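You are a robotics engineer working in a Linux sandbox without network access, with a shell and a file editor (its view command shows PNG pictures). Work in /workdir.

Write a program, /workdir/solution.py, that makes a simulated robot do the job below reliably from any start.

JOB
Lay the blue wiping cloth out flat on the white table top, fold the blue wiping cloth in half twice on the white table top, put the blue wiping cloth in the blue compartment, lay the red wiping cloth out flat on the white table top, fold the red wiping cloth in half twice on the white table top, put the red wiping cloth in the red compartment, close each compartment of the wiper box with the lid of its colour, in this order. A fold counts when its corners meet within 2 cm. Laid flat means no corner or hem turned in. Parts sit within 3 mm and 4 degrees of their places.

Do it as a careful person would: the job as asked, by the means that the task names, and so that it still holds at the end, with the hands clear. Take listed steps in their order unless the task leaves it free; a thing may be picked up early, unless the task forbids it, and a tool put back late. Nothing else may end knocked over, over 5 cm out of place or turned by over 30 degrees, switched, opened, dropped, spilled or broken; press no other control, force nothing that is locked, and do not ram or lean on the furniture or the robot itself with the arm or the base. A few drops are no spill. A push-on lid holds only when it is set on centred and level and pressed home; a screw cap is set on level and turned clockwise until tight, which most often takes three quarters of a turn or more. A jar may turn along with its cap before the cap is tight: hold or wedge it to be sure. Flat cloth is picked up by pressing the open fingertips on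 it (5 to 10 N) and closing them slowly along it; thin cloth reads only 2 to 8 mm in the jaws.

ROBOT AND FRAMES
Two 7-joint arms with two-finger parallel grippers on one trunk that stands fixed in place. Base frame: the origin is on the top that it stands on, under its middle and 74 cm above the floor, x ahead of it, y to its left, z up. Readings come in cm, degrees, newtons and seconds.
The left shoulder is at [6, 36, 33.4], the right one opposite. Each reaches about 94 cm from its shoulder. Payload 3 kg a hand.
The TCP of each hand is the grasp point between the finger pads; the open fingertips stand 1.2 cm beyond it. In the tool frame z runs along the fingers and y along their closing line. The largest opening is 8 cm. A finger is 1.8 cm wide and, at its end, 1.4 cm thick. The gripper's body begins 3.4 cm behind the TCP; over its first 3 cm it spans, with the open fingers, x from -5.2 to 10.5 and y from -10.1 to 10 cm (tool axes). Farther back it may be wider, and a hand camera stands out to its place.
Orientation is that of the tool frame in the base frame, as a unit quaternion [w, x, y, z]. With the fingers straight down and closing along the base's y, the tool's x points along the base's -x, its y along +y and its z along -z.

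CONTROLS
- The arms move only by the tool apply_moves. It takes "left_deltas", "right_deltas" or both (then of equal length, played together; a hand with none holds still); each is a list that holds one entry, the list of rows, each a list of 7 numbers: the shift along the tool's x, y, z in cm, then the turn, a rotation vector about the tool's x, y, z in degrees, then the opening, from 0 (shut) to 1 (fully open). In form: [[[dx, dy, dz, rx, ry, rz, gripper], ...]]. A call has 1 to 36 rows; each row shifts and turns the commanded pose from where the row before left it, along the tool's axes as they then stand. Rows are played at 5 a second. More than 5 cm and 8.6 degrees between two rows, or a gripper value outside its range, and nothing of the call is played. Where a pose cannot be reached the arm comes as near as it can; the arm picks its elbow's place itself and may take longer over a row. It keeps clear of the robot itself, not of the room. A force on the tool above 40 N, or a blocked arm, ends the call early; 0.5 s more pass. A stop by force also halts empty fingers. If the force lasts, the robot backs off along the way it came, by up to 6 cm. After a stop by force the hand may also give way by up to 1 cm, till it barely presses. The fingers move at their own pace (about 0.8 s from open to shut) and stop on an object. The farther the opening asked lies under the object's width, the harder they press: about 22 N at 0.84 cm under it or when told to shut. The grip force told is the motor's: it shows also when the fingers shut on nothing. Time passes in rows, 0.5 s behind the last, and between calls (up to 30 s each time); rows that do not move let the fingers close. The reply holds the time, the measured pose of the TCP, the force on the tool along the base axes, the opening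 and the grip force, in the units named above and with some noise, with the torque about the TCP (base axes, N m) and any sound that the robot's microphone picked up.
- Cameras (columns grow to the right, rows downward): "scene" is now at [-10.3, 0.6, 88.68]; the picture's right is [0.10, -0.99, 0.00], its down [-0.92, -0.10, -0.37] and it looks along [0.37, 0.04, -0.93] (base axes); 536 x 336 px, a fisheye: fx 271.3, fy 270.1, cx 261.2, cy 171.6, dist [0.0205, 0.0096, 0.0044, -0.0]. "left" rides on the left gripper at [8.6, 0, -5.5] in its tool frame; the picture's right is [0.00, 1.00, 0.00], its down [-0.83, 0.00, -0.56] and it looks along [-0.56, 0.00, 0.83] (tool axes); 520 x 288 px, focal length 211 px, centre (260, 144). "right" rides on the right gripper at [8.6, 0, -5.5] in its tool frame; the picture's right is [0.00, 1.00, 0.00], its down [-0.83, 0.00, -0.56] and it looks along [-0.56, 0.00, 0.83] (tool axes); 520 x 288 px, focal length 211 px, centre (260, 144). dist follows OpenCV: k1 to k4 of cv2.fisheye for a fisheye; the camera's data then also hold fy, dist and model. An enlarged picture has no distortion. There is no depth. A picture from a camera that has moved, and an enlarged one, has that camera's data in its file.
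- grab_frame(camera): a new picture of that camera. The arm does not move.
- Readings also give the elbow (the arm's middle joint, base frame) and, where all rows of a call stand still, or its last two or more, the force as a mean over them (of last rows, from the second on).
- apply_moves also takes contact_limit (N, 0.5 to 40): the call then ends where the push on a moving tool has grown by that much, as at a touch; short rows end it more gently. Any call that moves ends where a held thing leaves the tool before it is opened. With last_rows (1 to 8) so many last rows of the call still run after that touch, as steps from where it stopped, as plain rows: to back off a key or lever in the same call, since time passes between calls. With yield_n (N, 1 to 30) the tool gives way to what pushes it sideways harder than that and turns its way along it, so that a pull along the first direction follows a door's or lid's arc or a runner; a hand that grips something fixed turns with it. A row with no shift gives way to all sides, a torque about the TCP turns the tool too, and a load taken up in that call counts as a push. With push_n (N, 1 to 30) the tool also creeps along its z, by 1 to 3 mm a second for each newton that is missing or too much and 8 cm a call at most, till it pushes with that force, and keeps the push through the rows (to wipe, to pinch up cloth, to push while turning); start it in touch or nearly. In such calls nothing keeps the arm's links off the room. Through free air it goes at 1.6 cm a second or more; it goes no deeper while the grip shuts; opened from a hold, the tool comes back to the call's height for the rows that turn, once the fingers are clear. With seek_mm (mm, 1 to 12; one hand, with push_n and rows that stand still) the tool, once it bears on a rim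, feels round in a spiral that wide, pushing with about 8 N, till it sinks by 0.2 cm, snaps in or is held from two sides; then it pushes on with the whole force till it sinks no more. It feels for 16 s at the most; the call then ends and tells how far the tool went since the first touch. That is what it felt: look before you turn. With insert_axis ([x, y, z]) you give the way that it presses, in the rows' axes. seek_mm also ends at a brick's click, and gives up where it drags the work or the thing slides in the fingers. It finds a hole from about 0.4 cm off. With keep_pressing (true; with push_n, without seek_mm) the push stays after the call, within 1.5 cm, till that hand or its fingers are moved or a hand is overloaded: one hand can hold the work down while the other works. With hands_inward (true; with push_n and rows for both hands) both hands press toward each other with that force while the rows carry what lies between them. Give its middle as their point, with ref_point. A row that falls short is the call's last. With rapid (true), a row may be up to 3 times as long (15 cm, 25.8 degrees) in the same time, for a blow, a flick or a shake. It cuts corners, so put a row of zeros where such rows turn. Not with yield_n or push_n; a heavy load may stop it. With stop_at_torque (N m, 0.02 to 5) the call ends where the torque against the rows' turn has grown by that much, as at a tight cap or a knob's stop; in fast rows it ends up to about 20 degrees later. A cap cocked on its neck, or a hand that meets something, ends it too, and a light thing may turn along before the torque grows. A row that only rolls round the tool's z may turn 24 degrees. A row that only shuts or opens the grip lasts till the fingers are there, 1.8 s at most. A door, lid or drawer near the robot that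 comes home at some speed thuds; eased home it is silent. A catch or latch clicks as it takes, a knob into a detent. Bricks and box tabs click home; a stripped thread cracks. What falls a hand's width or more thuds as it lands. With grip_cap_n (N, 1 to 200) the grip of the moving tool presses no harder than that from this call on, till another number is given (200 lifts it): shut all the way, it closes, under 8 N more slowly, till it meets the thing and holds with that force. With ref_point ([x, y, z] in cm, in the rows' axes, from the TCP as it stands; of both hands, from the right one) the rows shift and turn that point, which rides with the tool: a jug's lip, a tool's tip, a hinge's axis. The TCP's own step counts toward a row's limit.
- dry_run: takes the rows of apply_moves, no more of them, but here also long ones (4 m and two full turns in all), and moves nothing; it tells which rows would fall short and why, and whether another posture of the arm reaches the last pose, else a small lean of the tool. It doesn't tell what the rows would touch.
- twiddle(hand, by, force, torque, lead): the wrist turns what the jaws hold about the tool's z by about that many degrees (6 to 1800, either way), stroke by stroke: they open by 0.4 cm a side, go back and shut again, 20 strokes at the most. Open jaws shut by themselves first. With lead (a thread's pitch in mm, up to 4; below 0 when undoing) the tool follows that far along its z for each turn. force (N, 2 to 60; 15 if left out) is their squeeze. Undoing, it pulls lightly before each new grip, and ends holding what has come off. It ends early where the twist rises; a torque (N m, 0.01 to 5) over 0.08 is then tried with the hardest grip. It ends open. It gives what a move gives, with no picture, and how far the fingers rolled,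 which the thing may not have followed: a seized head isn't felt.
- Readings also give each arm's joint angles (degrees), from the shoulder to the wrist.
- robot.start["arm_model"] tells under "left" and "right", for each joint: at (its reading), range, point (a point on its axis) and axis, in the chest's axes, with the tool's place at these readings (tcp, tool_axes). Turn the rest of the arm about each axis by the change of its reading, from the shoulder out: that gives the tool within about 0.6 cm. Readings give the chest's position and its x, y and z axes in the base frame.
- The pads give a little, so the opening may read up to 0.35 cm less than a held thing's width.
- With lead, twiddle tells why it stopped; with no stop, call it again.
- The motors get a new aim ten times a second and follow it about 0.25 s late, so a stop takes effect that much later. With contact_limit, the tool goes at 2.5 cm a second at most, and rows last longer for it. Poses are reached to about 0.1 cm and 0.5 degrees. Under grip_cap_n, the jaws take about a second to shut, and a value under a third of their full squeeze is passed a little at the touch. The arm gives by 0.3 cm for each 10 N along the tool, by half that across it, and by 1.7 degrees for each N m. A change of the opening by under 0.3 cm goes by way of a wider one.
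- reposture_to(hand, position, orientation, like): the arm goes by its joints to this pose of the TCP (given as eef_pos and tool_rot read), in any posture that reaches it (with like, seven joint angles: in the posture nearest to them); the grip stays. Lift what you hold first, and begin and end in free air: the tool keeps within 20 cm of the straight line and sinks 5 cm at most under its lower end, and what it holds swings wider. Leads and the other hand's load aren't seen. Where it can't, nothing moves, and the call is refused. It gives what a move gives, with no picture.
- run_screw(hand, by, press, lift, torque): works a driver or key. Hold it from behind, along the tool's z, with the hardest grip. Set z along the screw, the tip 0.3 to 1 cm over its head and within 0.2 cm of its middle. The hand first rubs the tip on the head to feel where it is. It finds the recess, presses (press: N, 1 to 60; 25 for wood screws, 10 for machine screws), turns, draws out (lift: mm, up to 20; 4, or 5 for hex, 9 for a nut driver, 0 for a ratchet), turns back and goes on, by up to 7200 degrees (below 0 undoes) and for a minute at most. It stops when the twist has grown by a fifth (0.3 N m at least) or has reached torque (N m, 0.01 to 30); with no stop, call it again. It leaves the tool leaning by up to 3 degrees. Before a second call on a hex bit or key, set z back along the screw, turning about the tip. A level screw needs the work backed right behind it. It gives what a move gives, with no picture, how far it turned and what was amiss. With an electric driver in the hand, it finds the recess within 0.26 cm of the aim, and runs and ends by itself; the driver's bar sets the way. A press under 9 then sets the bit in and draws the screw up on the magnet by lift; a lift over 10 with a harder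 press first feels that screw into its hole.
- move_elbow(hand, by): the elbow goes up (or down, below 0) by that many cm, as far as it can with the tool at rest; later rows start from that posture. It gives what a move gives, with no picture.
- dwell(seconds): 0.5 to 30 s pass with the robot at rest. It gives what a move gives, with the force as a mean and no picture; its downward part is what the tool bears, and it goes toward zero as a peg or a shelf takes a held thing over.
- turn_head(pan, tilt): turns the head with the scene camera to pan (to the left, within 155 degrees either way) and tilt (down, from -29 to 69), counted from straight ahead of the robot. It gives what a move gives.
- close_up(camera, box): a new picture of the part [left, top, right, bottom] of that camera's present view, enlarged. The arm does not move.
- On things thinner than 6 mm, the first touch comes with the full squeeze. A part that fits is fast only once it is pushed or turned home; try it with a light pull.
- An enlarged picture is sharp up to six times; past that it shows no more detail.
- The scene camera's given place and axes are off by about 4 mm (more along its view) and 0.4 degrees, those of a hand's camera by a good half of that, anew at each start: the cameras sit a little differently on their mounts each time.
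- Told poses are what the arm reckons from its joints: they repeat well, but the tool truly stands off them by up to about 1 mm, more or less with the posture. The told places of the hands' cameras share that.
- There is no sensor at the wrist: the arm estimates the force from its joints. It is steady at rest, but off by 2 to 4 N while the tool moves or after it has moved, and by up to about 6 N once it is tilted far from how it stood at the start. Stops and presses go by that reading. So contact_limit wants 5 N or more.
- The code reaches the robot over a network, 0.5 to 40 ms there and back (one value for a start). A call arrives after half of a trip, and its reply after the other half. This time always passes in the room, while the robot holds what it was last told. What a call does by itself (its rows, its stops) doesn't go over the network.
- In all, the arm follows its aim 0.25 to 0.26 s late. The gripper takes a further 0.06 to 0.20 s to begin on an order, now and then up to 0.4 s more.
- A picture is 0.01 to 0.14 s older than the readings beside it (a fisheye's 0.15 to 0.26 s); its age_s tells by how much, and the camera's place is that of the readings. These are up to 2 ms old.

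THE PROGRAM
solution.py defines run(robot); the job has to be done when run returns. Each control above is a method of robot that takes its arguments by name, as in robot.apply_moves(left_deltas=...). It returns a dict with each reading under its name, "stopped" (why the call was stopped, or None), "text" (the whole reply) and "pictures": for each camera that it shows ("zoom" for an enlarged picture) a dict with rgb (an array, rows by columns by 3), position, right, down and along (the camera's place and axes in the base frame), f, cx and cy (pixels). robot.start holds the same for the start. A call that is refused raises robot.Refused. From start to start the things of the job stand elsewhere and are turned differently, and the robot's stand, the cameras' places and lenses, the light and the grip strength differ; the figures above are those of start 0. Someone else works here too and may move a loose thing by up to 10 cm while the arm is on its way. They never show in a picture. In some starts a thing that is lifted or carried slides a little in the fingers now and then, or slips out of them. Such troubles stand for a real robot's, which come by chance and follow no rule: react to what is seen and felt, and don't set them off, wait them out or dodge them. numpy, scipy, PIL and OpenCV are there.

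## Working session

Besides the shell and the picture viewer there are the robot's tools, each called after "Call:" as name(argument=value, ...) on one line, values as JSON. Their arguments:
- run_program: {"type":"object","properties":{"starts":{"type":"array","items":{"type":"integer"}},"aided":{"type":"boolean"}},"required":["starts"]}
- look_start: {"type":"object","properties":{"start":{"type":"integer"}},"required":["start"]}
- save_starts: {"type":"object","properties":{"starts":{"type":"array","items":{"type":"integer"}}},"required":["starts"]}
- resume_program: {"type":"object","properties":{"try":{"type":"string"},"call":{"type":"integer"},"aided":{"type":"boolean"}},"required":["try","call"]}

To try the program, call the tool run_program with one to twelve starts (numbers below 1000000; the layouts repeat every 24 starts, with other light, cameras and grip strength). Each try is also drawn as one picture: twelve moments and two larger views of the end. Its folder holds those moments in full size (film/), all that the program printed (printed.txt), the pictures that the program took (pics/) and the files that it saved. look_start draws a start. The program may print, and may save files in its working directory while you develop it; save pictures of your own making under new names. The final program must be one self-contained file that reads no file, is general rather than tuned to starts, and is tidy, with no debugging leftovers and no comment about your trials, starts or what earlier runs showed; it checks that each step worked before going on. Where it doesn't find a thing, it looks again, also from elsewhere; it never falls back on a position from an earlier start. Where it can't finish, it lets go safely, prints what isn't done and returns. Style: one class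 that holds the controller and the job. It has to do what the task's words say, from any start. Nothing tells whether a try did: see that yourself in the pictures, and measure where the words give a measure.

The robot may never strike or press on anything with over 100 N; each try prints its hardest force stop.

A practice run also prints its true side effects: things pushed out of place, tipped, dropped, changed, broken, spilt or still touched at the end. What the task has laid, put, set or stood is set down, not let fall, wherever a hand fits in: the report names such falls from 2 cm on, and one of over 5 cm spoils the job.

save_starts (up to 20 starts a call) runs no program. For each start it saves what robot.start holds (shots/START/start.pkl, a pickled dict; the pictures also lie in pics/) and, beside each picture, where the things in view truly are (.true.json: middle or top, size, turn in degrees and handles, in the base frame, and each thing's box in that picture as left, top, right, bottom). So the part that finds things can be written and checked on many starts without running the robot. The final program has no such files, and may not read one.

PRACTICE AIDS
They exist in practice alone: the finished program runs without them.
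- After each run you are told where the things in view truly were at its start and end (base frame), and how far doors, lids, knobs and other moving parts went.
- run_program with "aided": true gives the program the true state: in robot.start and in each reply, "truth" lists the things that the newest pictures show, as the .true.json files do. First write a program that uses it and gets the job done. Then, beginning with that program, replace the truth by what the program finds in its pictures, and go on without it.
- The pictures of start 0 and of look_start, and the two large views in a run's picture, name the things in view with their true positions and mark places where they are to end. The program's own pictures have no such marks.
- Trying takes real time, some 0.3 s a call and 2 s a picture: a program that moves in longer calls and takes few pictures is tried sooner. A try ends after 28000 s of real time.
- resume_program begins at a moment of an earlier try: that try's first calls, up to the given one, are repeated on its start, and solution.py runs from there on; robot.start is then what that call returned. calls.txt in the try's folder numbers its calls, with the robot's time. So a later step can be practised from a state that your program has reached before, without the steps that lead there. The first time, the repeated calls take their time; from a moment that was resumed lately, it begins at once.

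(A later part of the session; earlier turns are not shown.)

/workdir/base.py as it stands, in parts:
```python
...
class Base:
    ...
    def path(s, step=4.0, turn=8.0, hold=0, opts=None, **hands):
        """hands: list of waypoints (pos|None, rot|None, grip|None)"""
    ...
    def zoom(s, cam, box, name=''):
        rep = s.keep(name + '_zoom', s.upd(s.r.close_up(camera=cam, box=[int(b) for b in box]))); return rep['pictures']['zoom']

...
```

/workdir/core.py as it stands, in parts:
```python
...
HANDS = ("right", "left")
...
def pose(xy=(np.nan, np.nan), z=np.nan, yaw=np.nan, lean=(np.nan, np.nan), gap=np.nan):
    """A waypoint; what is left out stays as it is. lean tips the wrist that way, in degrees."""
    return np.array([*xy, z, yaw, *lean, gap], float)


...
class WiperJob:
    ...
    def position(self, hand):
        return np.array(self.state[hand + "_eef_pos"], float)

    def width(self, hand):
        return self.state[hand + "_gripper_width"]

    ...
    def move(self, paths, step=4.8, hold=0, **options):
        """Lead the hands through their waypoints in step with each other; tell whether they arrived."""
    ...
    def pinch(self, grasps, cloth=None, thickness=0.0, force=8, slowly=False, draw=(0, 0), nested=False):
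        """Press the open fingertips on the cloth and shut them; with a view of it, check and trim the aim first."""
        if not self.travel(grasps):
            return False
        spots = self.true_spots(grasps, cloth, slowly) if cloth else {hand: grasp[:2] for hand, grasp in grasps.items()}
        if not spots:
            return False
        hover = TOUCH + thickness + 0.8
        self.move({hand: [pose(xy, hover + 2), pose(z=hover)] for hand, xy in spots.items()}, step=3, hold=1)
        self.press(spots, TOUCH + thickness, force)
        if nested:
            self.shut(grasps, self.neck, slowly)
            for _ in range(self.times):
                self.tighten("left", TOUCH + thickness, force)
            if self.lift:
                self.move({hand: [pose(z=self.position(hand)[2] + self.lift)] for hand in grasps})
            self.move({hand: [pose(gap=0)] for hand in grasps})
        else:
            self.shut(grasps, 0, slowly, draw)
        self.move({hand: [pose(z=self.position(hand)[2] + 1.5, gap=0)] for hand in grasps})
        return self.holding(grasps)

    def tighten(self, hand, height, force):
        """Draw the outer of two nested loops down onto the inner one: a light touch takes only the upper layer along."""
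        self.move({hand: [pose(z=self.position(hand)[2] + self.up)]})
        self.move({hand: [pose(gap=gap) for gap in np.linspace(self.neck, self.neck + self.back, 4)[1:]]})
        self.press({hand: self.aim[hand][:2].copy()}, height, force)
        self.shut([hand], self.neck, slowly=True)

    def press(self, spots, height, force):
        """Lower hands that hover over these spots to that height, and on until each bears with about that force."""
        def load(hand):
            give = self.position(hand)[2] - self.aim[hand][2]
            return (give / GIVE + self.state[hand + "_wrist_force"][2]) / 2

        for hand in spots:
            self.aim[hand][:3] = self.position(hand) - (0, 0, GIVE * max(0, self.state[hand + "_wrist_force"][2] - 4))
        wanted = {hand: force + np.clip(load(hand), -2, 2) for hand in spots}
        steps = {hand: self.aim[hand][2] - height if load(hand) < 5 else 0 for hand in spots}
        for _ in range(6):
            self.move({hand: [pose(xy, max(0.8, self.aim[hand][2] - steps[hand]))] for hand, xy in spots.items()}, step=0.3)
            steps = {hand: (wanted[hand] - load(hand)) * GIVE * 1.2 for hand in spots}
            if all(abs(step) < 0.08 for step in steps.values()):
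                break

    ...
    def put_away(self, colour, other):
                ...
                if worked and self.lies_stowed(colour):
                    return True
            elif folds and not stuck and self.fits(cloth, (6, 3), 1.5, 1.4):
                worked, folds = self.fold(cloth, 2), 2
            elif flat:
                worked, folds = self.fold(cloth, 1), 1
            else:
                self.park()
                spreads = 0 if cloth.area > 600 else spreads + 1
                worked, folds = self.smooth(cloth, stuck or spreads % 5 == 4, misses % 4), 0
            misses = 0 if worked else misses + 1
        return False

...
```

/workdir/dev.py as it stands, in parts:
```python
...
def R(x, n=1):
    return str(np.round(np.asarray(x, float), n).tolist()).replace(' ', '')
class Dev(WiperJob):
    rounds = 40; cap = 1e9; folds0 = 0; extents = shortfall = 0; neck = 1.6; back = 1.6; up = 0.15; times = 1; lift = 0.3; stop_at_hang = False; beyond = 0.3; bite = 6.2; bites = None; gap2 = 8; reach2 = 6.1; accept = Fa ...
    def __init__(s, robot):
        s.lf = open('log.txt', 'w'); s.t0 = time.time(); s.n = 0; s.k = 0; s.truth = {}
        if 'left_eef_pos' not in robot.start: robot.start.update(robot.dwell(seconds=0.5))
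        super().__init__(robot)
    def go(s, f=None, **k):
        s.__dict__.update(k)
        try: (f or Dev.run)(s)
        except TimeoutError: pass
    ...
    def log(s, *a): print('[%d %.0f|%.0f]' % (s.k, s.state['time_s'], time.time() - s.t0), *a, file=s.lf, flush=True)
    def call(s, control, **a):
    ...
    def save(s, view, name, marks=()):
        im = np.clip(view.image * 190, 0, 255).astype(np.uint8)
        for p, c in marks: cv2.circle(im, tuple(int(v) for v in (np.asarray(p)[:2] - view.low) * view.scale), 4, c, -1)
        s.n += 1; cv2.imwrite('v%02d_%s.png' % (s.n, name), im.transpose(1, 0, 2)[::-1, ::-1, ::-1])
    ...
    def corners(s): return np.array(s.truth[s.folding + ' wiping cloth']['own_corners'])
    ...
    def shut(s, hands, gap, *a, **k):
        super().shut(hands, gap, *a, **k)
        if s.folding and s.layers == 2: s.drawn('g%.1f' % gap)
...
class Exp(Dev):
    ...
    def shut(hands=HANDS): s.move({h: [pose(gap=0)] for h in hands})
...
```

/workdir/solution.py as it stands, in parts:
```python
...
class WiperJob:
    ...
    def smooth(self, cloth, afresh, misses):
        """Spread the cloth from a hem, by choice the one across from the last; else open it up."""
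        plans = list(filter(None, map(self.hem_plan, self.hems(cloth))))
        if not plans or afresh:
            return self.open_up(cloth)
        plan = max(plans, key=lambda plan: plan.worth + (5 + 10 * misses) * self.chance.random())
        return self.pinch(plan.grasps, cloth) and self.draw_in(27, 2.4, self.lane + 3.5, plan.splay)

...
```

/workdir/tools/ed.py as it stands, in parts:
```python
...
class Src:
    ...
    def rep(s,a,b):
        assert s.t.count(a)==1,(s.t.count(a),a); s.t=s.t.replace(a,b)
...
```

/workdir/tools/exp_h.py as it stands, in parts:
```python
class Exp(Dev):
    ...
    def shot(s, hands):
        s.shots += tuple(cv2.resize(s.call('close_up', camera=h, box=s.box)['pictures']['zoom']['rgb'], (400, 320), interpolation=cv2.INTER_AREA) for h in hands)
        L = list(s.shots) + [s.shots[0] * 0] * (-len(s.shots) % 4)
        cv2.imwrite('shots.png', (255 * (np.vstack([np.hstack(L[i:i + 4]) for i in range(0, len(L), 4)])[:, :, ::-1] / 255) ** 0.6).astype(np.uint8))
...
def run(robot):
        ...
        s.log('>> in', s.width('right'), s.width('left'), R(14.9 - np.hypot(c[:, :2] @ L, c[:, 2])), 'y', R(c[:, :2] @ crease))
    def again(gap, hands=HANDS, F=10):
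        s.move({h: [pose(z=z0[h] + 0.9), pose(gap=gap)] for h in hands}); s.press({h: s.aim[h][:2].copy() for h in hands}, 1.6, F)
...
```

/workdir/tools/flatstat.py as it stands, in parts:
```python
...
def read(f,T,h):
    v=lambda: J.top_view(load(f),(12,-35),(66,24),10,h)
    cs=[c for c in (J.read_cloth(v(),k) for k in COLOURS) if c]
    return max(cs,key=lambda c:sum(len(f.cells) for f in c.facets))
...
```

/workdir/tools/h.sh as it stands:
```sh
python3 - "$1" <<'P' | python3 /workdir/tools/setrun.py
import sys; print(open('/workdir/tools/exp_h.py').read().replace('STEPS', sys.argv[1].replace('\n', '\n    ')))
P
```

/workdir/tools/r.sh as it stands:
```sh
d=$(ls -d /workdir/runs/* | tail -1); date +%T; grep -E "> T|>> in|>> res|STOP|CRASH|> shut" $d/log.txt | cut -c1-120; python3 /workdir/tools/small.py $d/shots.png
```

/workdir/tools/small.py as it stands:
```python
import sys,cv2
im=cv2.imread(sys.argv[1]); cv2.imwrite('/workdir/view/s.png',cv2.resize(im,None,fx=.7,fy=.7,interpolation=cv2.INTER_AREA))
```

View /workdir/view/s.png

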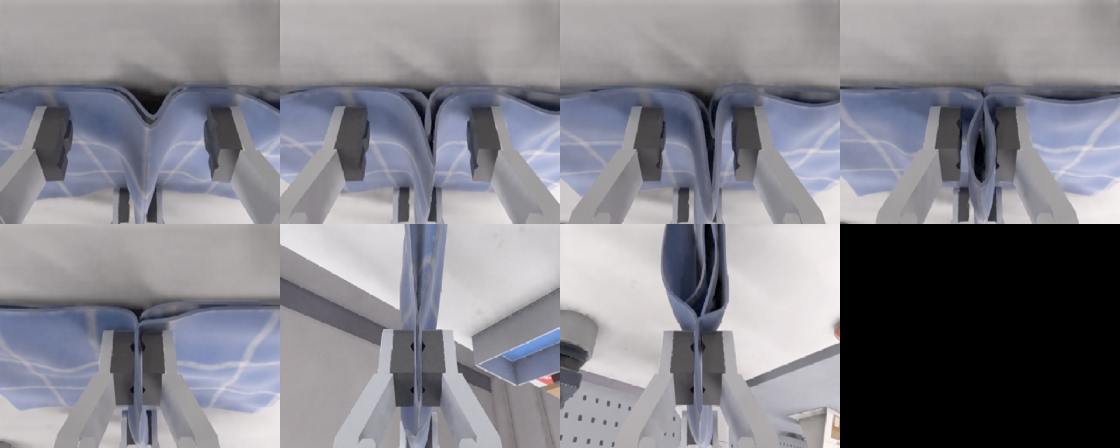

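```bash
cd /workdir && cat tools/ed.py | head -30; cat tools/hang.py; python3 - <<'E'
import sys; sys.path.insert(0,'tools')
s=open('core.py').read()
a=s.index('        if nested:\n'); b=s.index('        else:\n            self.shut(grasps, 0, slowly, draw)')
s=s[:a]+'''        if nested:
            self.raise_loop()
'''+s[b:]
a=s.index('    def tighten('); b=s.index('    def press(')
s=s[:a]+'''    def raise_loop(self):
        """Shut both hands on a strip. The ridge that rises first at its crease takes the lower of the two hems along."""
        self.shut(HANDS, self.first, slowly=True)
        for hand in HANDS:
            self.shut([hand], 1.6, slowly=True)
        self.move({hand: [pose(z=self.position(hand)[2] + 0.3)] for hand in HANDS})
        self.move({hand: [pose(gap=0)] for hand in HANDS})

'''+s[b:]
s=s.replace("spreads = 0 if cloth.area > 600 else spreads + 1\n","spreads += 1\n")
open('core.py','w').write(s)
d=open('dev.py').read()
d=d.replace("neck = 1.6; back = 1.6; up = 0.15; times = 1; lift = 0.3;","first = 6.8;")
open('dev.py','w').write(d)
E
grep -n "spreads" core.py; cat tools/flatstat.py; python3 tools/sm.py 057 | cut -c1-260
```

```text
import re
class Src:
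    def __init__(s,f='/workdir/core.py'): s.f=f; s.t=open(f).read()
    def rep(s,a,b):
        assert s.t.count(a)==1,(s.t.count(a),a); s.t=s.t.replace(a,b)
    def span(s,name):
        m=re.search(r'(    @\w+\n)?    def %s\(.*?\n(?=\n(    @|    def |    # ---|\n)|\Z)'%name,s.t,re.S); assert m,name; return m.span()
    def method(s,name,text):
        a,b=s.span(name); s.t=s.t[:a]+(text.strip('\n')+'\n'+s.t[b:] if text else s.t[b+1:])
    def after(s,name,text):
        a,b=s.span(name); s.t=s.t[:b]+'\n'+text.strip('\n')+'\n'+s.t[b:]
    def save(s):
        open(s.f,'w').write(s.t); t=open('/workdir/core.py').read()+open('/workdir/dev.py').read(); compile(t,'solution.py','exec'); open('/workdir/solution.py','w').write(t)
import sys,glob,re,json,numpy as np
R=lambda x:str(np.round(np.array(x,float),1).tolist()).replace(' ','')
rows=[]
for d in sorted(sum((glob.glob(f'/workdir/runs/{r}_*') for r in sys.argv[2:]),[])):
    L=open(d+'/log.txt').read().split('\n')
    for i,l in enumerate(L):
        if '>> fold'+sys.argv[1] not in l: continue
        o=[d.split('/')[-1].replace('start','')+'@'+l.split()[0][1:],'/'.join(l.split()[4:])]; P={}; a=None
        c0=np.array(json.loads([m for m in L[:i] if '>> see' in m][-1].split()[-1]))
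        for m in L[i+1:]:
            t=m.split()
            if ' app ' in m: P[t[3]]=np.array(json.loads(t[4]))
            if '> ev jam' in m: o+=['JAM']
            if '> drawn' in m: side=np.array(json.loads(t[4])); order=np.lexsort((-c0[:,2],side>0)) if sys.argv[1]=='2' else np.lexsort((c0[:,1],side>0))
            if '> hang' in m:
                c=np.array(json.loads(t[-1]))[order]; near=[min(P.values(),key=lambda p:abs(p[1]-q[1])) if sys.argv[1]=='1' else P['l'] for q in c]
                o+=[t[4],t[5],'in',R(14.9-np.hypot(*(c-near)[:,[0,2]].T)),'y',R((c-near)[:,1])]
            if '>> see' in m:
                c=np.array(json.loads(t[-1]))[order]; c[:,:2]-=c[:,:2].mean(0); a=np.linalg.norm(c[:,None,:2]-c[:,:2],axis=2).max()
                if sys.argv[1]=='2': o+=['xy %.1f'%a,'x',R(c[:,0]),'y',R(c[:,1]),'z',R(c[:,2])]
                else: a=float(re.search(r'pair (\S+)',m)[1]); o+=[str(a)]
                break
        if a is not None: rows.append((a,' '.join(o)))
for w,r in sorted(rows): print(r)
927:        misses = clearings = spreads = turn_overs = 0
960:                spreads += 1
961:                worked, folds = self.smooth(cloth, stuck or spreads % 5 == 4, misses % 4), 0
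import sys,re; sys.path.insert(0,'/workdir/tools')
from off import *
def seen(runs):
    for d in sorted(sum((glob.glob(f'/workdir/runs/{r}_*') for r in runs),[])):
        zs=sorted(glob.glob(d+'/pics/*_zoom.png'),key=lambda f:int(f.split('/')[-1].split('_')[0]))
        ls=[l for l in open(d+'/log.txt') if '>> see' in l]
        for f,l in zip(zs[-len(ls):],ls):
            m=re.search(r'(\[\[.*\]\])',l)
            if m: yield d.split('/')[-1],f,l,np.array(eval(m.group(1)))
def read(f,T,h):
    v=lambda: J.top_view(load(f),(12,-35),(66,24),10,h)
    cs=[c for c in (J.read_cloth(v(),k) for k in COLOURS) if c]
    return max(cs,key=lambda c:sum(len(f.cells) for f in c.facets))
if __name__=='__main__':
  out=[]
  for d,f,l,T in seen(sys.argv[1:]):
    if '(6, 6)' not in l: continue
    c=read(f,T,0.2); q=J.rectangle(c,(6,6))
    if not q: continue
    dirs=[unit(np.array([a,b])@q.axes) for a in (1,-1) for b in (1,-1)]
    tips=np.array([q.middle+20.85*o for o in dirs]); TT=np.array([min(T,key=lambda t:np.linalg.norm(t[:2]-p)) for p in tips])
    off=np.median(TT[:,:2]-tips,0)
    for o,p,t in zip(dirs,tips,TT):
        out.append((-cv2.pointPolygonTest(c.outline,tuple(p),True),-(t[:2]-p-off)@o,t[2],o[0]))
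  out=np.array(out)
  for nm,k in (('far',out[:,3]>0),('near',out[:,3]<0)):
    print(nm)
    for a,b in zip((-3,0,.3,.6,.8,1,1.2,1.5,2,2.5),(0,.3,.6,.8,1,1.2,1.5,2,2.5,9)):
        o=out[k&(out[:,0]>a)&(out[:,0]<=b)]
        if len(o): print(' lack %.1f..%.1f n=%d'%(a,b,len(o)),'in',np.round(np.percentile(o[:,1],[0,50,90,100]),1),'z',np.round(np.percentile(o[:,2],[0,50,100]),1),'worst',np.round(o[np.argsort(-o[:,1])[:3],1:3],1).tolist())
2400: 25 r 45 50 r clr 50 Hx 53 H 06:F3.7 H 07:F1.4 st 08:F1.2 cor0.6(0.1) fold1 H 09:S1.1/0.4(0.4) fold2_5.4_3.2_0.25 !left121 H 25 PADF(3.8) l BOXT(4.6)@306 16 r 15 l 18 H 19 !left202 H 28 r 30 l 34 !left245 H 20:F2.8 H 21:F1.1 cor0.8(0.6) fold1 H 22:S0.9/0.
2403: 24 r 38 l 58 r clr 59 !left59 H 05:F1.9 st 06:F1.1 cor0.6(0.1) fold1 H 07:S1.2/0.5(0.3) fold2_5.4_3.45_0.18 H[.30,.99] 08:P0.9/0.8(5.0) PADT(5.0) l BOXT(3.1)@303 21 r 22 l 34 rx r 30 l 50 H 16:F1.0 cor0.4(0.1) fold1 H 17:S1.0/0.4(0.5) fold2_5.4_3.2_0.25 
2407: 22 r 34 l 51 r clr 27 r 24 l 27 !force84 !force85 !force86 H 33 r 47 l 47 H 88 H 88 H 89 H 89 H 88 H 88 H 89 H 89 H 88 H 88 H 88 H 89 H
2409: 25 r 21 l 28 r clr 29 !force58 !force59 !force60 !force61 H 61 !left79 !force80 H 06:F1.1 cor0.5(0.1) fold1 H 07:S1.0/0.5(0.4) fold2_5.4_3.45_0.18 H[.32,.68] 08:P1.2/1.6(4.0) PADT(4.0) l BOXT(3.9)@292 19 r 19 l 25 r 43 l 52 !force208 H 16:F3.9 H 17:F1.8 
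2412: 25 r 29 l 49 r clr 50 H 05:F1.2 cor0.5(0.1) fold1 H 06:S0.8/0.5(0.3) fold2_5.4_3.2_0.25 H[.35,.47] 07:P1.1/2.4(4.6) PADF(4.6) l BOXT(4.7)@250 21 r 37 l 42 H 72 H 14:F2.5 H 15:F1.3 cor0.4(0.1) fold1 H 16:S1.1/0.4(2.4) fold2_5.4_3.2_0.25 H[.35,.23] 17:P1.0
2416: 26 r 34 l 41 r clr 41 r 38 l 58 !force84 !force85 !force86 !force87 H 07:F2.0 st 08:F1.8 H 09:F1.0 cor0.8(0.1) fold1 H 10:S0.6/0.3(0.8) fold2_5.4_3.45_0.18 H[.35,.42] 11:P0.9/0.5(1.2) PADT(1.2) l BOXT(3.3)@358 21 r 28 l 46 !force212 Hx 49 H 85 H 19:F0.9 
2417: 25 r 34 l 03:P1.0/7.9(31.6) r clr 04:P1.0/7.9(31.6) H 78 !force76 !force77 !force78 !force79 H 06:F1.1 cor0.1(0.1) fold1 H 07:S0.8/0.6(0.9) fold2_5.4_3.2_0.25 H[.38,.24] 28 PADF(10.7) r 26 !force150 !force151 l 42 H 75 H 13:F1.2 cor1.0(1.0) fold1 H 14:S0
2419: 20 r 37 l 47 r clr 47 H 05:F1.5 st 06:F1.4 cor0.3(0.1) fold1 !force100 !force101 H 07:S1.7/0.4(0.8) H 49 r 19 l 52 H 11:F1.5 st 12:F1.0 cor0.6(0.1) fold1 H 13:S0.9/0.2(1.1) fold2_5.4_3.45_0.18 H[.36,.24] 14:P1.2/2.2(6.8) PADF(6.8) l BOXF(7.1)@504 20 r 25
2420: 23 r 29 l 03:S1.4/5.9(18.7) r clr 04:S1.4/6.0(18.8) H 05:F1.0 cor0.6(0.1) fold1 H 06:S1.1/0.4(0.4) fold2_5.4_3.2_0.25 !left97 H 07:P0.9/3.6(9.2) PADF(9.2) r 33 40 r 28 l 45 H 53 !force176 H 14:F1.2 cor0.4(0.1) fold1 H 15:S0.8/0.3(0.5) fold2_5.4_3.2_0.25 
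2421: 27 r 34 l 29 r clr 31 r 36 l 42 Hx 42 r 38 l 47 H 70 H 11:F6.5 H 12:F3.1 H 13:F1.7 st 14:F1.5 cor1.0(0.6) fold1 H 15:S0.6/0.4(0.8) fold2_5.4_3.45_0.18 H[.34,.68] 16:P0.6/2.0(5.3) PADF(5.3) l BOXF(6.5)@528 20 r 30 l 33 H 22:S2.8/4.4(25.1) !force305 !force
2422: 20 r 34 35 r clr 35 H 05:S1.5/11.2(26.1) H 06:F2.3 H 07:F1.5 st 08:F1.1 cor1.0(0.7) fold1 H 09:S0.7/0.4(1.2) fold2_5.4_3.45_0.18 H[.36,1.04] 10:P1.0/2.9(7.7) PADF(7.7) r 37 42 H 51 H !reach180 29 r 51 l 43 H 48 H 48 H 45 H 21:F4.2 H 22:F0.8 cor0.9(0.4) f
2423: 26 r 38 l 40 r clr 40 r 44 lx l 42 !force90 !force91 H 07:F2.6 H 08:F1.4 st 09:F1.0 cor1.6(1.0) fold1 H 10:S0.8/0.3(1.4) fold2_5.4_3.2_0.25 H[.36,.43] 11:P0.6/0.4(1.9) PADT(1.9) l BOXT(2.5)@396 20 r 26 l 39 H 63 H 18:F1.0 cor0.5(0.1) fold1 H 19:S1.2/0.3(
```

```bash
cd /workdir && ls runs/057_start2407/v*.png | tail -8 | tr '\n' ' '; grep -E ">> see|>> pinch" runs/057_start2407/log.txt | tail -8 | cut -c1-200; python3 - <<'E'
import cv2,glob,numpy as np
f=sorted(glob.glob('/workdir/runs/057_start2407/v*.png'))[-4:]
cv2.imwrite('/workdir/view/s.png',np.hstack([cv2.resize(cv2.imread(x),(300,300)) for x in f]))
E
```

```text
runs/057_start2407/v14_c207.png runs/057_start2407/v15_c224.png runs/057_start2407/v16_c241.png runs/057_start2407/v17_c258.png runs/057_start2407/v18_c275.png runs/057_start2407/v19_c292.png runs/057_start2407/v20_c309.png runs/057_start2407/v21_c326.png [275 572|1734] >> see v18 area 738 [27] open 0.90 top 1.5 pair 23.6 all 37.7 [[56.1,8.9,0.6],[26.8,9.7,1.4],[26.1,-13.9,1.4],[55.1,-14.5,0.1]]
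[283 583|1766] >> pinch True r [54,-10,88] w0.22 l [55,7,-92] w0.22
[292 603|1840] >> see v19 area 741 [27] open 0.89 top 2.3 pair 24.1 all 37.8 [[27.0,9.5,0.1],[56.6,7.3,0.1],[54.3,-16.7,0.1],[26.7,-13.5,2.3]]
[300 613|1870] >> pinch True r [53,-12,84] w0.22 l [55,5,-96] w0.22
[309 634|1940] >> see v20 area 741 [27] open 0.89 top 1.4 pair 23.6 all 37.8 [[55.8,10.2,0.6],[26.5,9.5,1.4],[26.8,-14.1,1.1],[56.1,-13.3,0.1]]
[317 644|1975] >> pinch True r [55,-9,91] w0.22 l [55,8,-89] w0.22
[326 666|2041] >> see v21 area 747 [29] open 0.90 top 1.9 pair 23.9 all 38.0 [[26.5,9.0,0.1],[56.3,10.4,0.1],[57.1,-13.5,0.1],[28.5,-14.1,1.9]]
[334 677|2075] >> pinch True r [56,-9,92] w0.22 l [55,8,-88] w0.22
```

View /workdir/view/s.png

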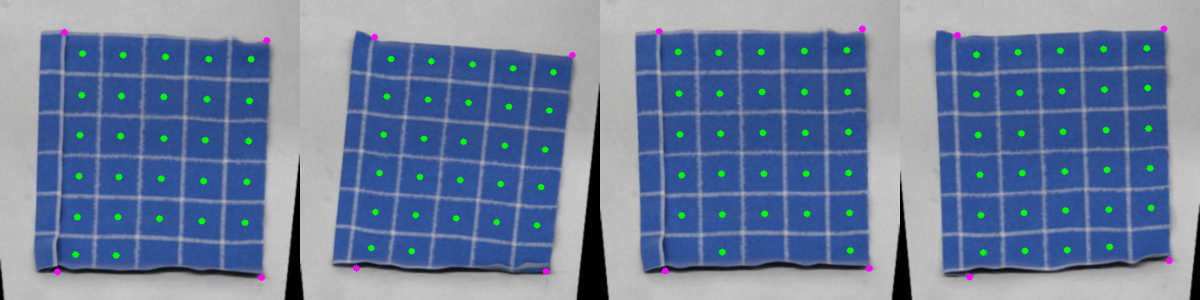

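```bash
cd /workdir && python3 - <<'E'
import sys; sys.path.insert(0,'tools')
from ed import Src
s=Src()
s.rep("misses = clearings = spreads = turn_overs = 0","misses = clearings = turn_overs = 0\n        areas = []                              # how much of the table the cloth covered before each smoothing")
s.rep('''                spreads += 1
                worked, folds = self.smooth(cloth, stuck or spreads % 5 == 4, misses % 4), 0
''','''                areas = [cloth.area] if folds else areas + [cloth.area]
                if len(areas) > 4 and max(areas[-4:]) < areas[-5] + 60:
                    stuck, areas = True, []
                worked, folds = self.smooth(cloth, stuck, misses % 4), 0
''')
s.save()
E
echo "def run(robot): Dev(robot).go(cap=380, accept=True, filming=True, variants=dict(first=(7.9,6.8)))" | python3 tools/setrun.py; python3 -m pyflakes solution.py 2>/dev/null; tail -3 solution.py; grep -n "def shut" -A4 dev.py; cat tools/setrun.py
```

```text
    def close(s, c):
        r = super().close(c); s.log('>> ev %s%s@%.0f' % (c, 'OK' if r else 'FAIL', s.state['time_s'])); return r
def run(robot): Dev(robot).go(cap=380, accept=True, filming=True, variants=dict(first=(7.9,6.8)))
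88:    def shut(s, hands, gap, *a, **k):
89-        super().shut(hands, gap, *a, **k)
90-        if s.folding and s.layers == 2: s.drawn('g%.1f' % gap)
91-    def stow(s, pad):
92-        if s.bites: s.bite = np.random.default_rng().choice(s.bites)
import sys; sys.path.insert(0,'/workdir/tools'); from ed import *
d=Src('/workdir/dev.py'); d.t=d.t[:d.t.index('class Exp' if 'class Exp' in d.t else 'def run(robot)')]+sys.stdin.read(); d.save()
```

```bash
cd /workdir && echo "def run(robot): Dev(robot).go(lambda s:(s.park(), s.survey(), s.put_away('blue',None)), folds0=1, rounds=2, accept=True, filming=True, variants=dict(first=(7.9,)))" | python3 tools/setrun.py
```

```text
(no output)
```

Call:
resume_program(try="040_start3", call=97, aided=true)

```text
start 3: the program ran to its end; ended at 287 s after 49 calls; force stops 0; side effects: none; picture: runs/080_start3/film.png
truly, at the start (base frame, cm): blue wiping cloth middle [48.5, -15.3, 1.8], its own corners [[47.1, -16.9, 0.1], [41.3, -9.3, 3.0], [44.9, -18.1, 5.2], [58.4, -21.1, 0.1]], 25% lying open; white table top top [19.5, 11.0, 0.0], turned 90.0 degrees; blue compartment top [48.3, 39.0, 0.4], turned 90.0 degrees; red wiping cloth middle [22.5, -16.7, 1.5], its own corners [[23.2, -27.4, 0.1], [26.2, -18.1, 0.1], [31.3, -6.5, 0.1], [14.7, -11.4, 0.1]], 32% lying open; red compartment top [28.7, 39.0, 0.4], turned 90.0 degrees; blue lid middle [14.7, 65.6, 1.8], turned 129.0 degrees; red lid middle [48.7, 61.6, 1.8], turned 94.0 degrees
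truly, at the end (base frame, cm): blue wiping cloth middle [48.8, 39.1, 0.8], its own corners [[55.5, 31.7, 0.9], [55.3, 32.4, 1.6], [56.4, 32.9, 0.5], [55.8, 31.9, 0.5]], 26% lying open; white table top top [19.5, 11.0, 0.0], turned 90.0 degrees; blue compartment top [48.3, 39.0, 0.4], turned 90.0 degrees; red wiping cloth middle [47.6, -47.1, 2.2], its own corners [[45.8, -52.2, 0.1], [52.6, -44.9, 0.1], [56.3, -51.2, 0.5], [48.3, -45.9, 0.2]], 19% lying open; red compartment top [28.7, 39.0, 0.4], turned 90.0 degrees; blue lid middle [14.7, 65.6, 1.8], turned 129.0 degrees; red lid middle [48.7, 61.6, 1.8], turned 94.0 degrees; wiper box middle [38.5, 39.0, 2.5], turned 90.0 degrees
```

```bash
cd /workdir && bash tools/r.sh; grep -E ">> (pad|inbox|pinch)" runs/080*/log.txt | cut -c1-200
```

```text
01:54:40
[14 216|29] > shut g7.9 7.8 7.71 drawn [0.0,0.0,-0.3,-0.3] side [0.0,0.0,0.4,0.4]
[16 223|51] > shut g1.6 1.62 7.68 drawn [0.3,0.6,-0.6,-0.6] side [-2.1,-2.1,-1.7,-1.6]
[18 228|77] > shut g1.6 1.62 1.62 drawn [3.1,3.1,-3.4,-3.4] side [0.2,0.3,0.5,0.6]
[22 231|89] > shut up 0.39 0.39 drawn [3.6,3.2,-3.3,-2.8] side [0.5,0.1,0.3,0.0]
[25 235|107] >> in [2.4,0.6,1.8,0.9]
[49 287|263] >> inbox True [8.0,8.5] open 0.26 top 2.5 pair 1.2 all 1.6 [[55.5,31.7,0.9],[55.3,32.4,1.6],[56.4,32.9,0.5]
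[22 231|89] >> pinch True r [36,-8,41] w0.39 l [45,0,-139] w0.39
[34 253|156] >> pad True [7.2,7.5,7.7,7.2] open 0.27 top 2.6 pair 1.4 all 2.2 [[58.0,2.3,0.6],[57.0,3.0,1.1],[56.3,3.6,0.1],[57.7,2.4,0.1]]
[44 268|191] >> pinch True l [43,-4,89] w0.42
[49 287|263] >> inbox True [8.0,8.5] open 0.26 top 2.5 pair 1.2 all 1.6 [[55.5,31.7,0.9],[55.3,32.4,1.6],[56.4,32.9,0.5],[55.8,31.9,0.5]]
```

View /workdir/view/s.png

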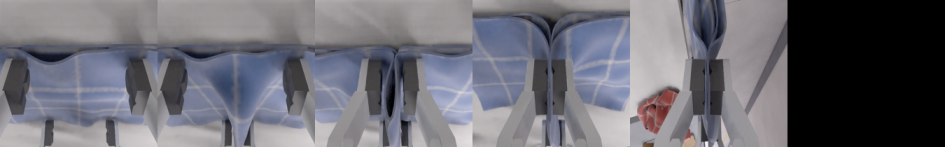

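```bash
cd /workdir && python3 - <<'E'
t=open('/workdir/tools/exp_h.py').read()
t=t.replace("    def again(","""    def inn(wait=0):
        if wait: s.call('dwell', seconds=wait)
        s.shot(Lh); c = s.corners()[order] - s.position('left')
        s.log('>> in', s.width('right'), s.width('left'), s.state['left_grip_force'], R(14.9 - np.hypot(c[:, :2] @ L, c[:, 2])), 'y', R(c[:, :2] @ crease))
    def soft(n, hands=Lh): s.move({h: [pose(gap=0)] for h in hands}, grip_cap_n=n)
    def again(""")
open('/workdir/tools/exp_h.py','w').write(t)
E
bash tools/h.sh "begin((8,8)); s.to(Rh,1.6); s.to(Lh,1.6); s.look('1.6'); up(.3,.3); shut(Rh); soft(3); s.look('shut'); up(1.5,1.5); s.look('up'); hang(); inn(4); inn(4); soft(200); inn(1); inn(4)"
```

```text
(no output)
```

Call:
resume_program(try="040_start3", call=97, aided=true)

```text
start 3: the program ran to its end; ended at 252 s after 27 calls; force stops 0; side effects: wiper blue is still touched; picture: runs/081_start3/film.png
truly, at the start (base frame, cm): blue wiping cloth middle [48.5, -15.3, 1.8], its own corners [[47.1, -16.9, 0.1], [41.3, -9.3, 3.0], [44.9, -18.1, 5.2], [58.4, -21.1, 0.1]], 25% lying open; white table top top [19.5, 11.0, 0.0], turned 90.0 degrees; blue compartment top [48.3, 39.0, 0.4], turned 90.0 degrees; red wiping cloth middle [22.5, -16.7, 1.5], its own corners [[23.2, -27.4, 0.1], [26.2, -18.1, 0.1], [31.3, -6.5, 0.1], [14.7, -11.4, 0.1]], 32% lying open; red compartment top [28.7, 39.0, 0.4], turned 90.0 degrees; blue lid middle [14.7, 65.6, 1.8], turned 129.0 degrees; red lid middle [48.7, 61.6, 1.8], turned 94.0 degrees
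truly, at the end (base frame, cm): blue wiping cloth middle [41.2, -2.8, 11.5], its own corners [[46.1, 0.8, 3.8], [48.0, 0.5, 5.8], [46.2, 2.2, 4.9], [45.3, 1.7, 4.1]], 8% lying open; white table top top [19.5, 11.0, 0.0], turned 90.0 degrees; blue compartment top [48.3, 39.0, 0.4], turned 90.0 degrees; red wiping cloth middle [47.6, -47.1, 2.2], its own corners [[45.8, -52.2, 0.1], [52.6, -44.9, 0.1], [56.3, -51.2, 0.5], [48.3, -45.9, 0.2]], 19% lying open; red compartment top [28.7, 39.0, 0.4], turned 90.0 degrees; blue lid middle [14.7, 65.6, 1.8], turned 129.0 degrees; red lid middle [48.7, 61.6, 1.8], turned 94.0 degrees; wiper box middle [38.5, 39.0, 2.5], turned 90.0 degrees
```

```bash
cd /workdir && bash tools/r.sh
```

```text
01:58:43
[9 228|73] > T 1.6 1.56 0.84 [3.3,3.3,-4.2,-3.8] [0.1,0.2,1.2,1.0]
[13 232|89] > T shut 0.39 0.48 [2.7,2.5,-2.9,-2.3] [-0.2,-0.4,0.7,0.4]
[15 233|96] > T up 0.39 0.48 [3.0,2.7,-3.1,-2.5] [-0.3,-0.5,0.7,0.3]
[18 236|110] >> in 0.39 0.48 [2.4,0.6,1.7,0.9] y [1.4,0.2,1.4,0.3]
[20 240|125] >> in 0.39 0.48 2.7 [2.4,0.6,1.7,0.9] y [1.4,0.2,1.3,0.3]
[22 245|140] >> in 0.39 0.48 3.3 [2.4,0.6,1.7,0.9] y [1.4,0.2,1.3,0.3]
[25 248|151] >> in 0.39 0.39 30.0 [2.4,0.6,1.7,0.9] y [1.5,0.2,1.2,0.2]
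[27 252|165] >> in 0.39 0.39 30.3 [2.4,0.6,1.7,0.9] y [1.4,0.2,1.2,0.2]
```

View /workdir/view/s.png

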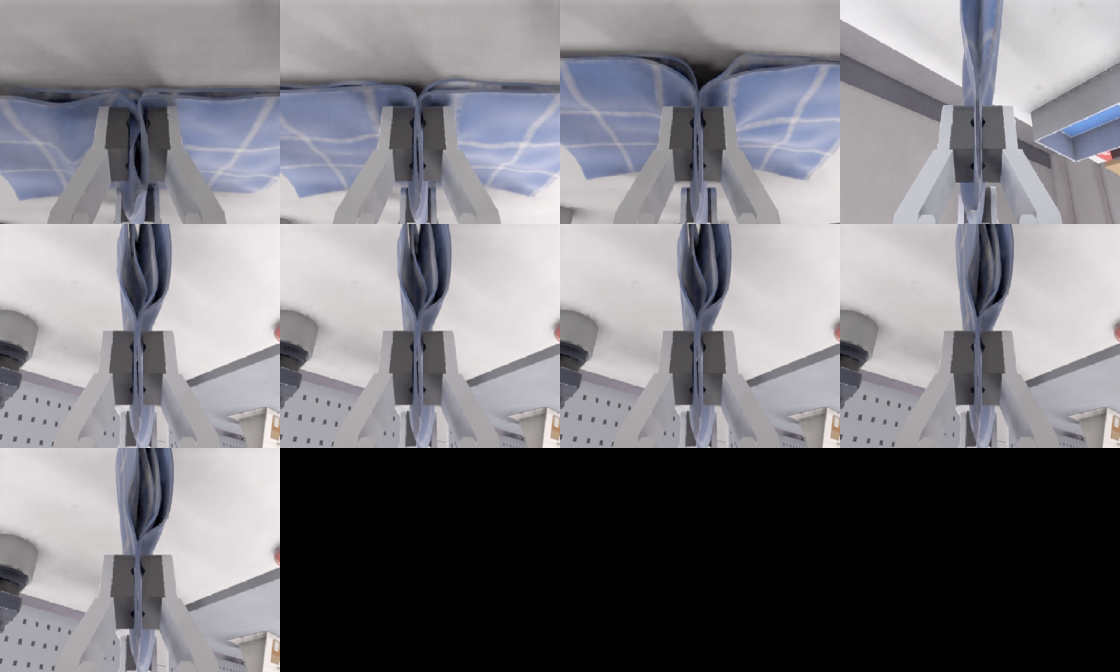

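```bash
cd /workdir && ls runs/081*/pics | tr '\n' ' '; ls runs/079*/pics | grep zoom | tr '\n' ' '; python3 - <<'E'
import cv2,glob,numpy as np
def g(r): return sorted(glob.glob(f'/workdir/runs/{r}*/pics/*zoom.png'))
a=g('081'); b=g('079'); L=[]
for f in (a[0],a[1],a[2],a[4],b[3],b[4],b[6]):
    im=cv2.imread(f); h,w=im.shape[:2]; L.append(im[:,int(w*.37):int(w*.63)])
print(im.shape)
o=(255*(np.hstack(L)/255)**.5).astype(np.uint8); cv2.imwrite('/workdir/view/s.png',cv2.resize(o[::-1],None,fx=1400/o.shape[1],fy=1400/o.shape[1]))
E
```

```text
124_zoom.json 124_zoom.png 126_scene.json 126_scene.png 134_zoom.json 134_zoom.png 138_zoom.json 138_zoom.png 141_zoom.json 141_zoom.png 143_zoom.json 143_zoom.png 144_zoom.json 144_zoom.png 146_zoom.json 146_zoom.png 148_zoom.json 148_zoom.png 152_zoom.json 152_zoom.png 154_zoom.json 154_zoom.png 124_zoom.json 124_zoom.png 143_zoom.json 143_zoom.png 145_zoom.json 145_zoom.png 147_zoom.json 147_zoom.png 149_zoom.json 149_zoom.png 152_zoom.json 152_zoom.png 156_zoom.json 156_zoom.png 157_zoom.json 157_zoom.png 165_zoom.json 165_zoom.png (288, 520, 3)Traceback (most recent call last):
  File "<stdin>", line 7, in <module>
    return _nx.concatenate(arrs, 1, dtype=dtype, casting=casting)
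           ~~~~~~~~~~~~~~~^^^^^^^^^^^^^^^^^^^^^^^^^^^^^^^^^^^^^^^
ValueError: all the input array dimensions except for the concatenation axis must match exactly, but along dimension 0, the array at index 0 has size 536 and the array at index 1 has size 288
```

View /workdir/view/s.png

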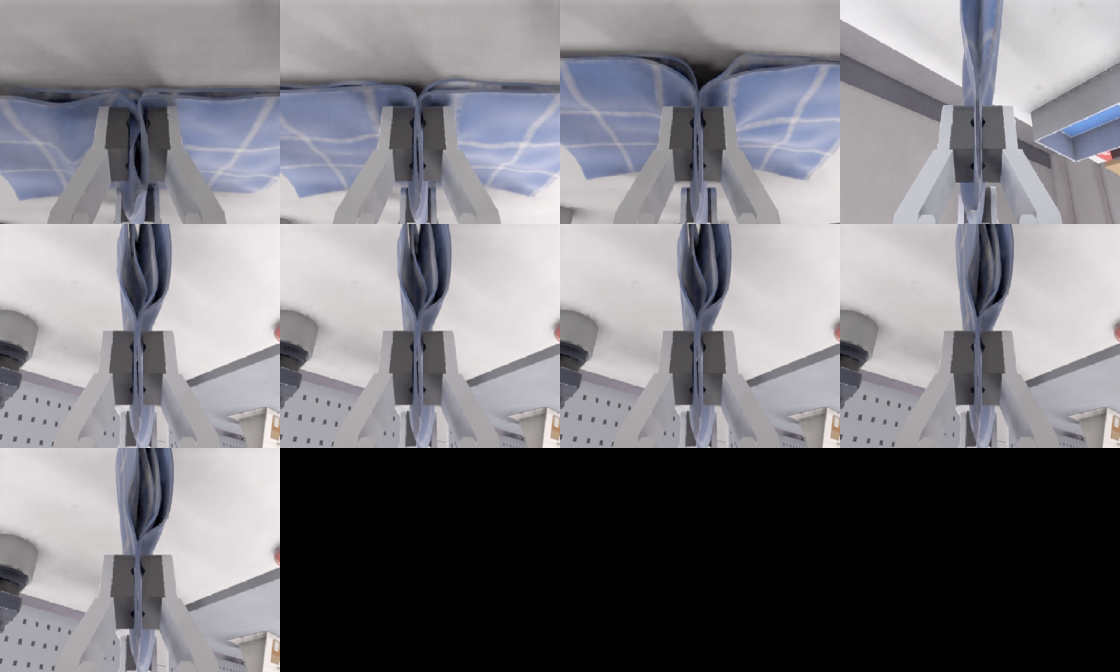

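```bash
cd /workdir && python3 - <<'E'
import cv2,glob,numpy as np
def g(r): return sorted(glob.glob(f'/workdir/runs/{r}*/pics/*zoom.png'))[1:]
a=g('081'); b=g('079'); L=[]
for f in (a[0],a[1],a[2],a[4],b[3],b[4],b[6]):
    im=cv2.imread(f); h,w=im.shape[:2]; L.append(im[:,int(w*.42):int(w*.58)])
o=(255*(np.hstack(L)/255)**.5).astype(np.uint8); cv2.imwrite('/workdir/view/s.png',cv2.resize(o[::-1],None,fx=1300/o.shape[1],fy=1300/o.shape[1],interpolation=cv2.INTER_CUBIC))
E
```

```text
(no output)
```

View /workdir/view/s.png

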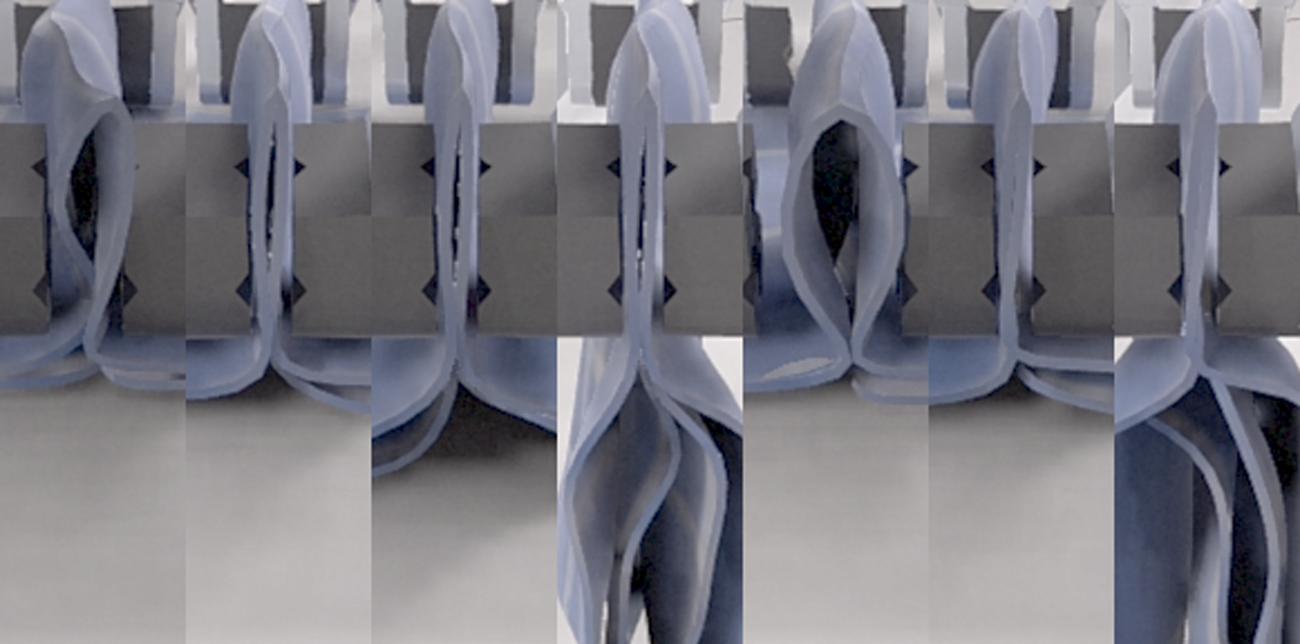

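```bash
cd /workdir && python3 - <<'E'
import sys; sys.path.insert(0,'tools')
from ed import Src
s=Src()
s.rep("self.shut([hand], 1.6, slowly=True)","self.shut([hand], self.neck, slowly=True)")
s.save()
E
echo "def run(robot): Dev(robot).go(cap=400, accept=True, filming=True, variants=dict(first=(6.8,),neck=(1.7,2.4)))" | python3 tools/setrun.py
```

```text
(no output)
```

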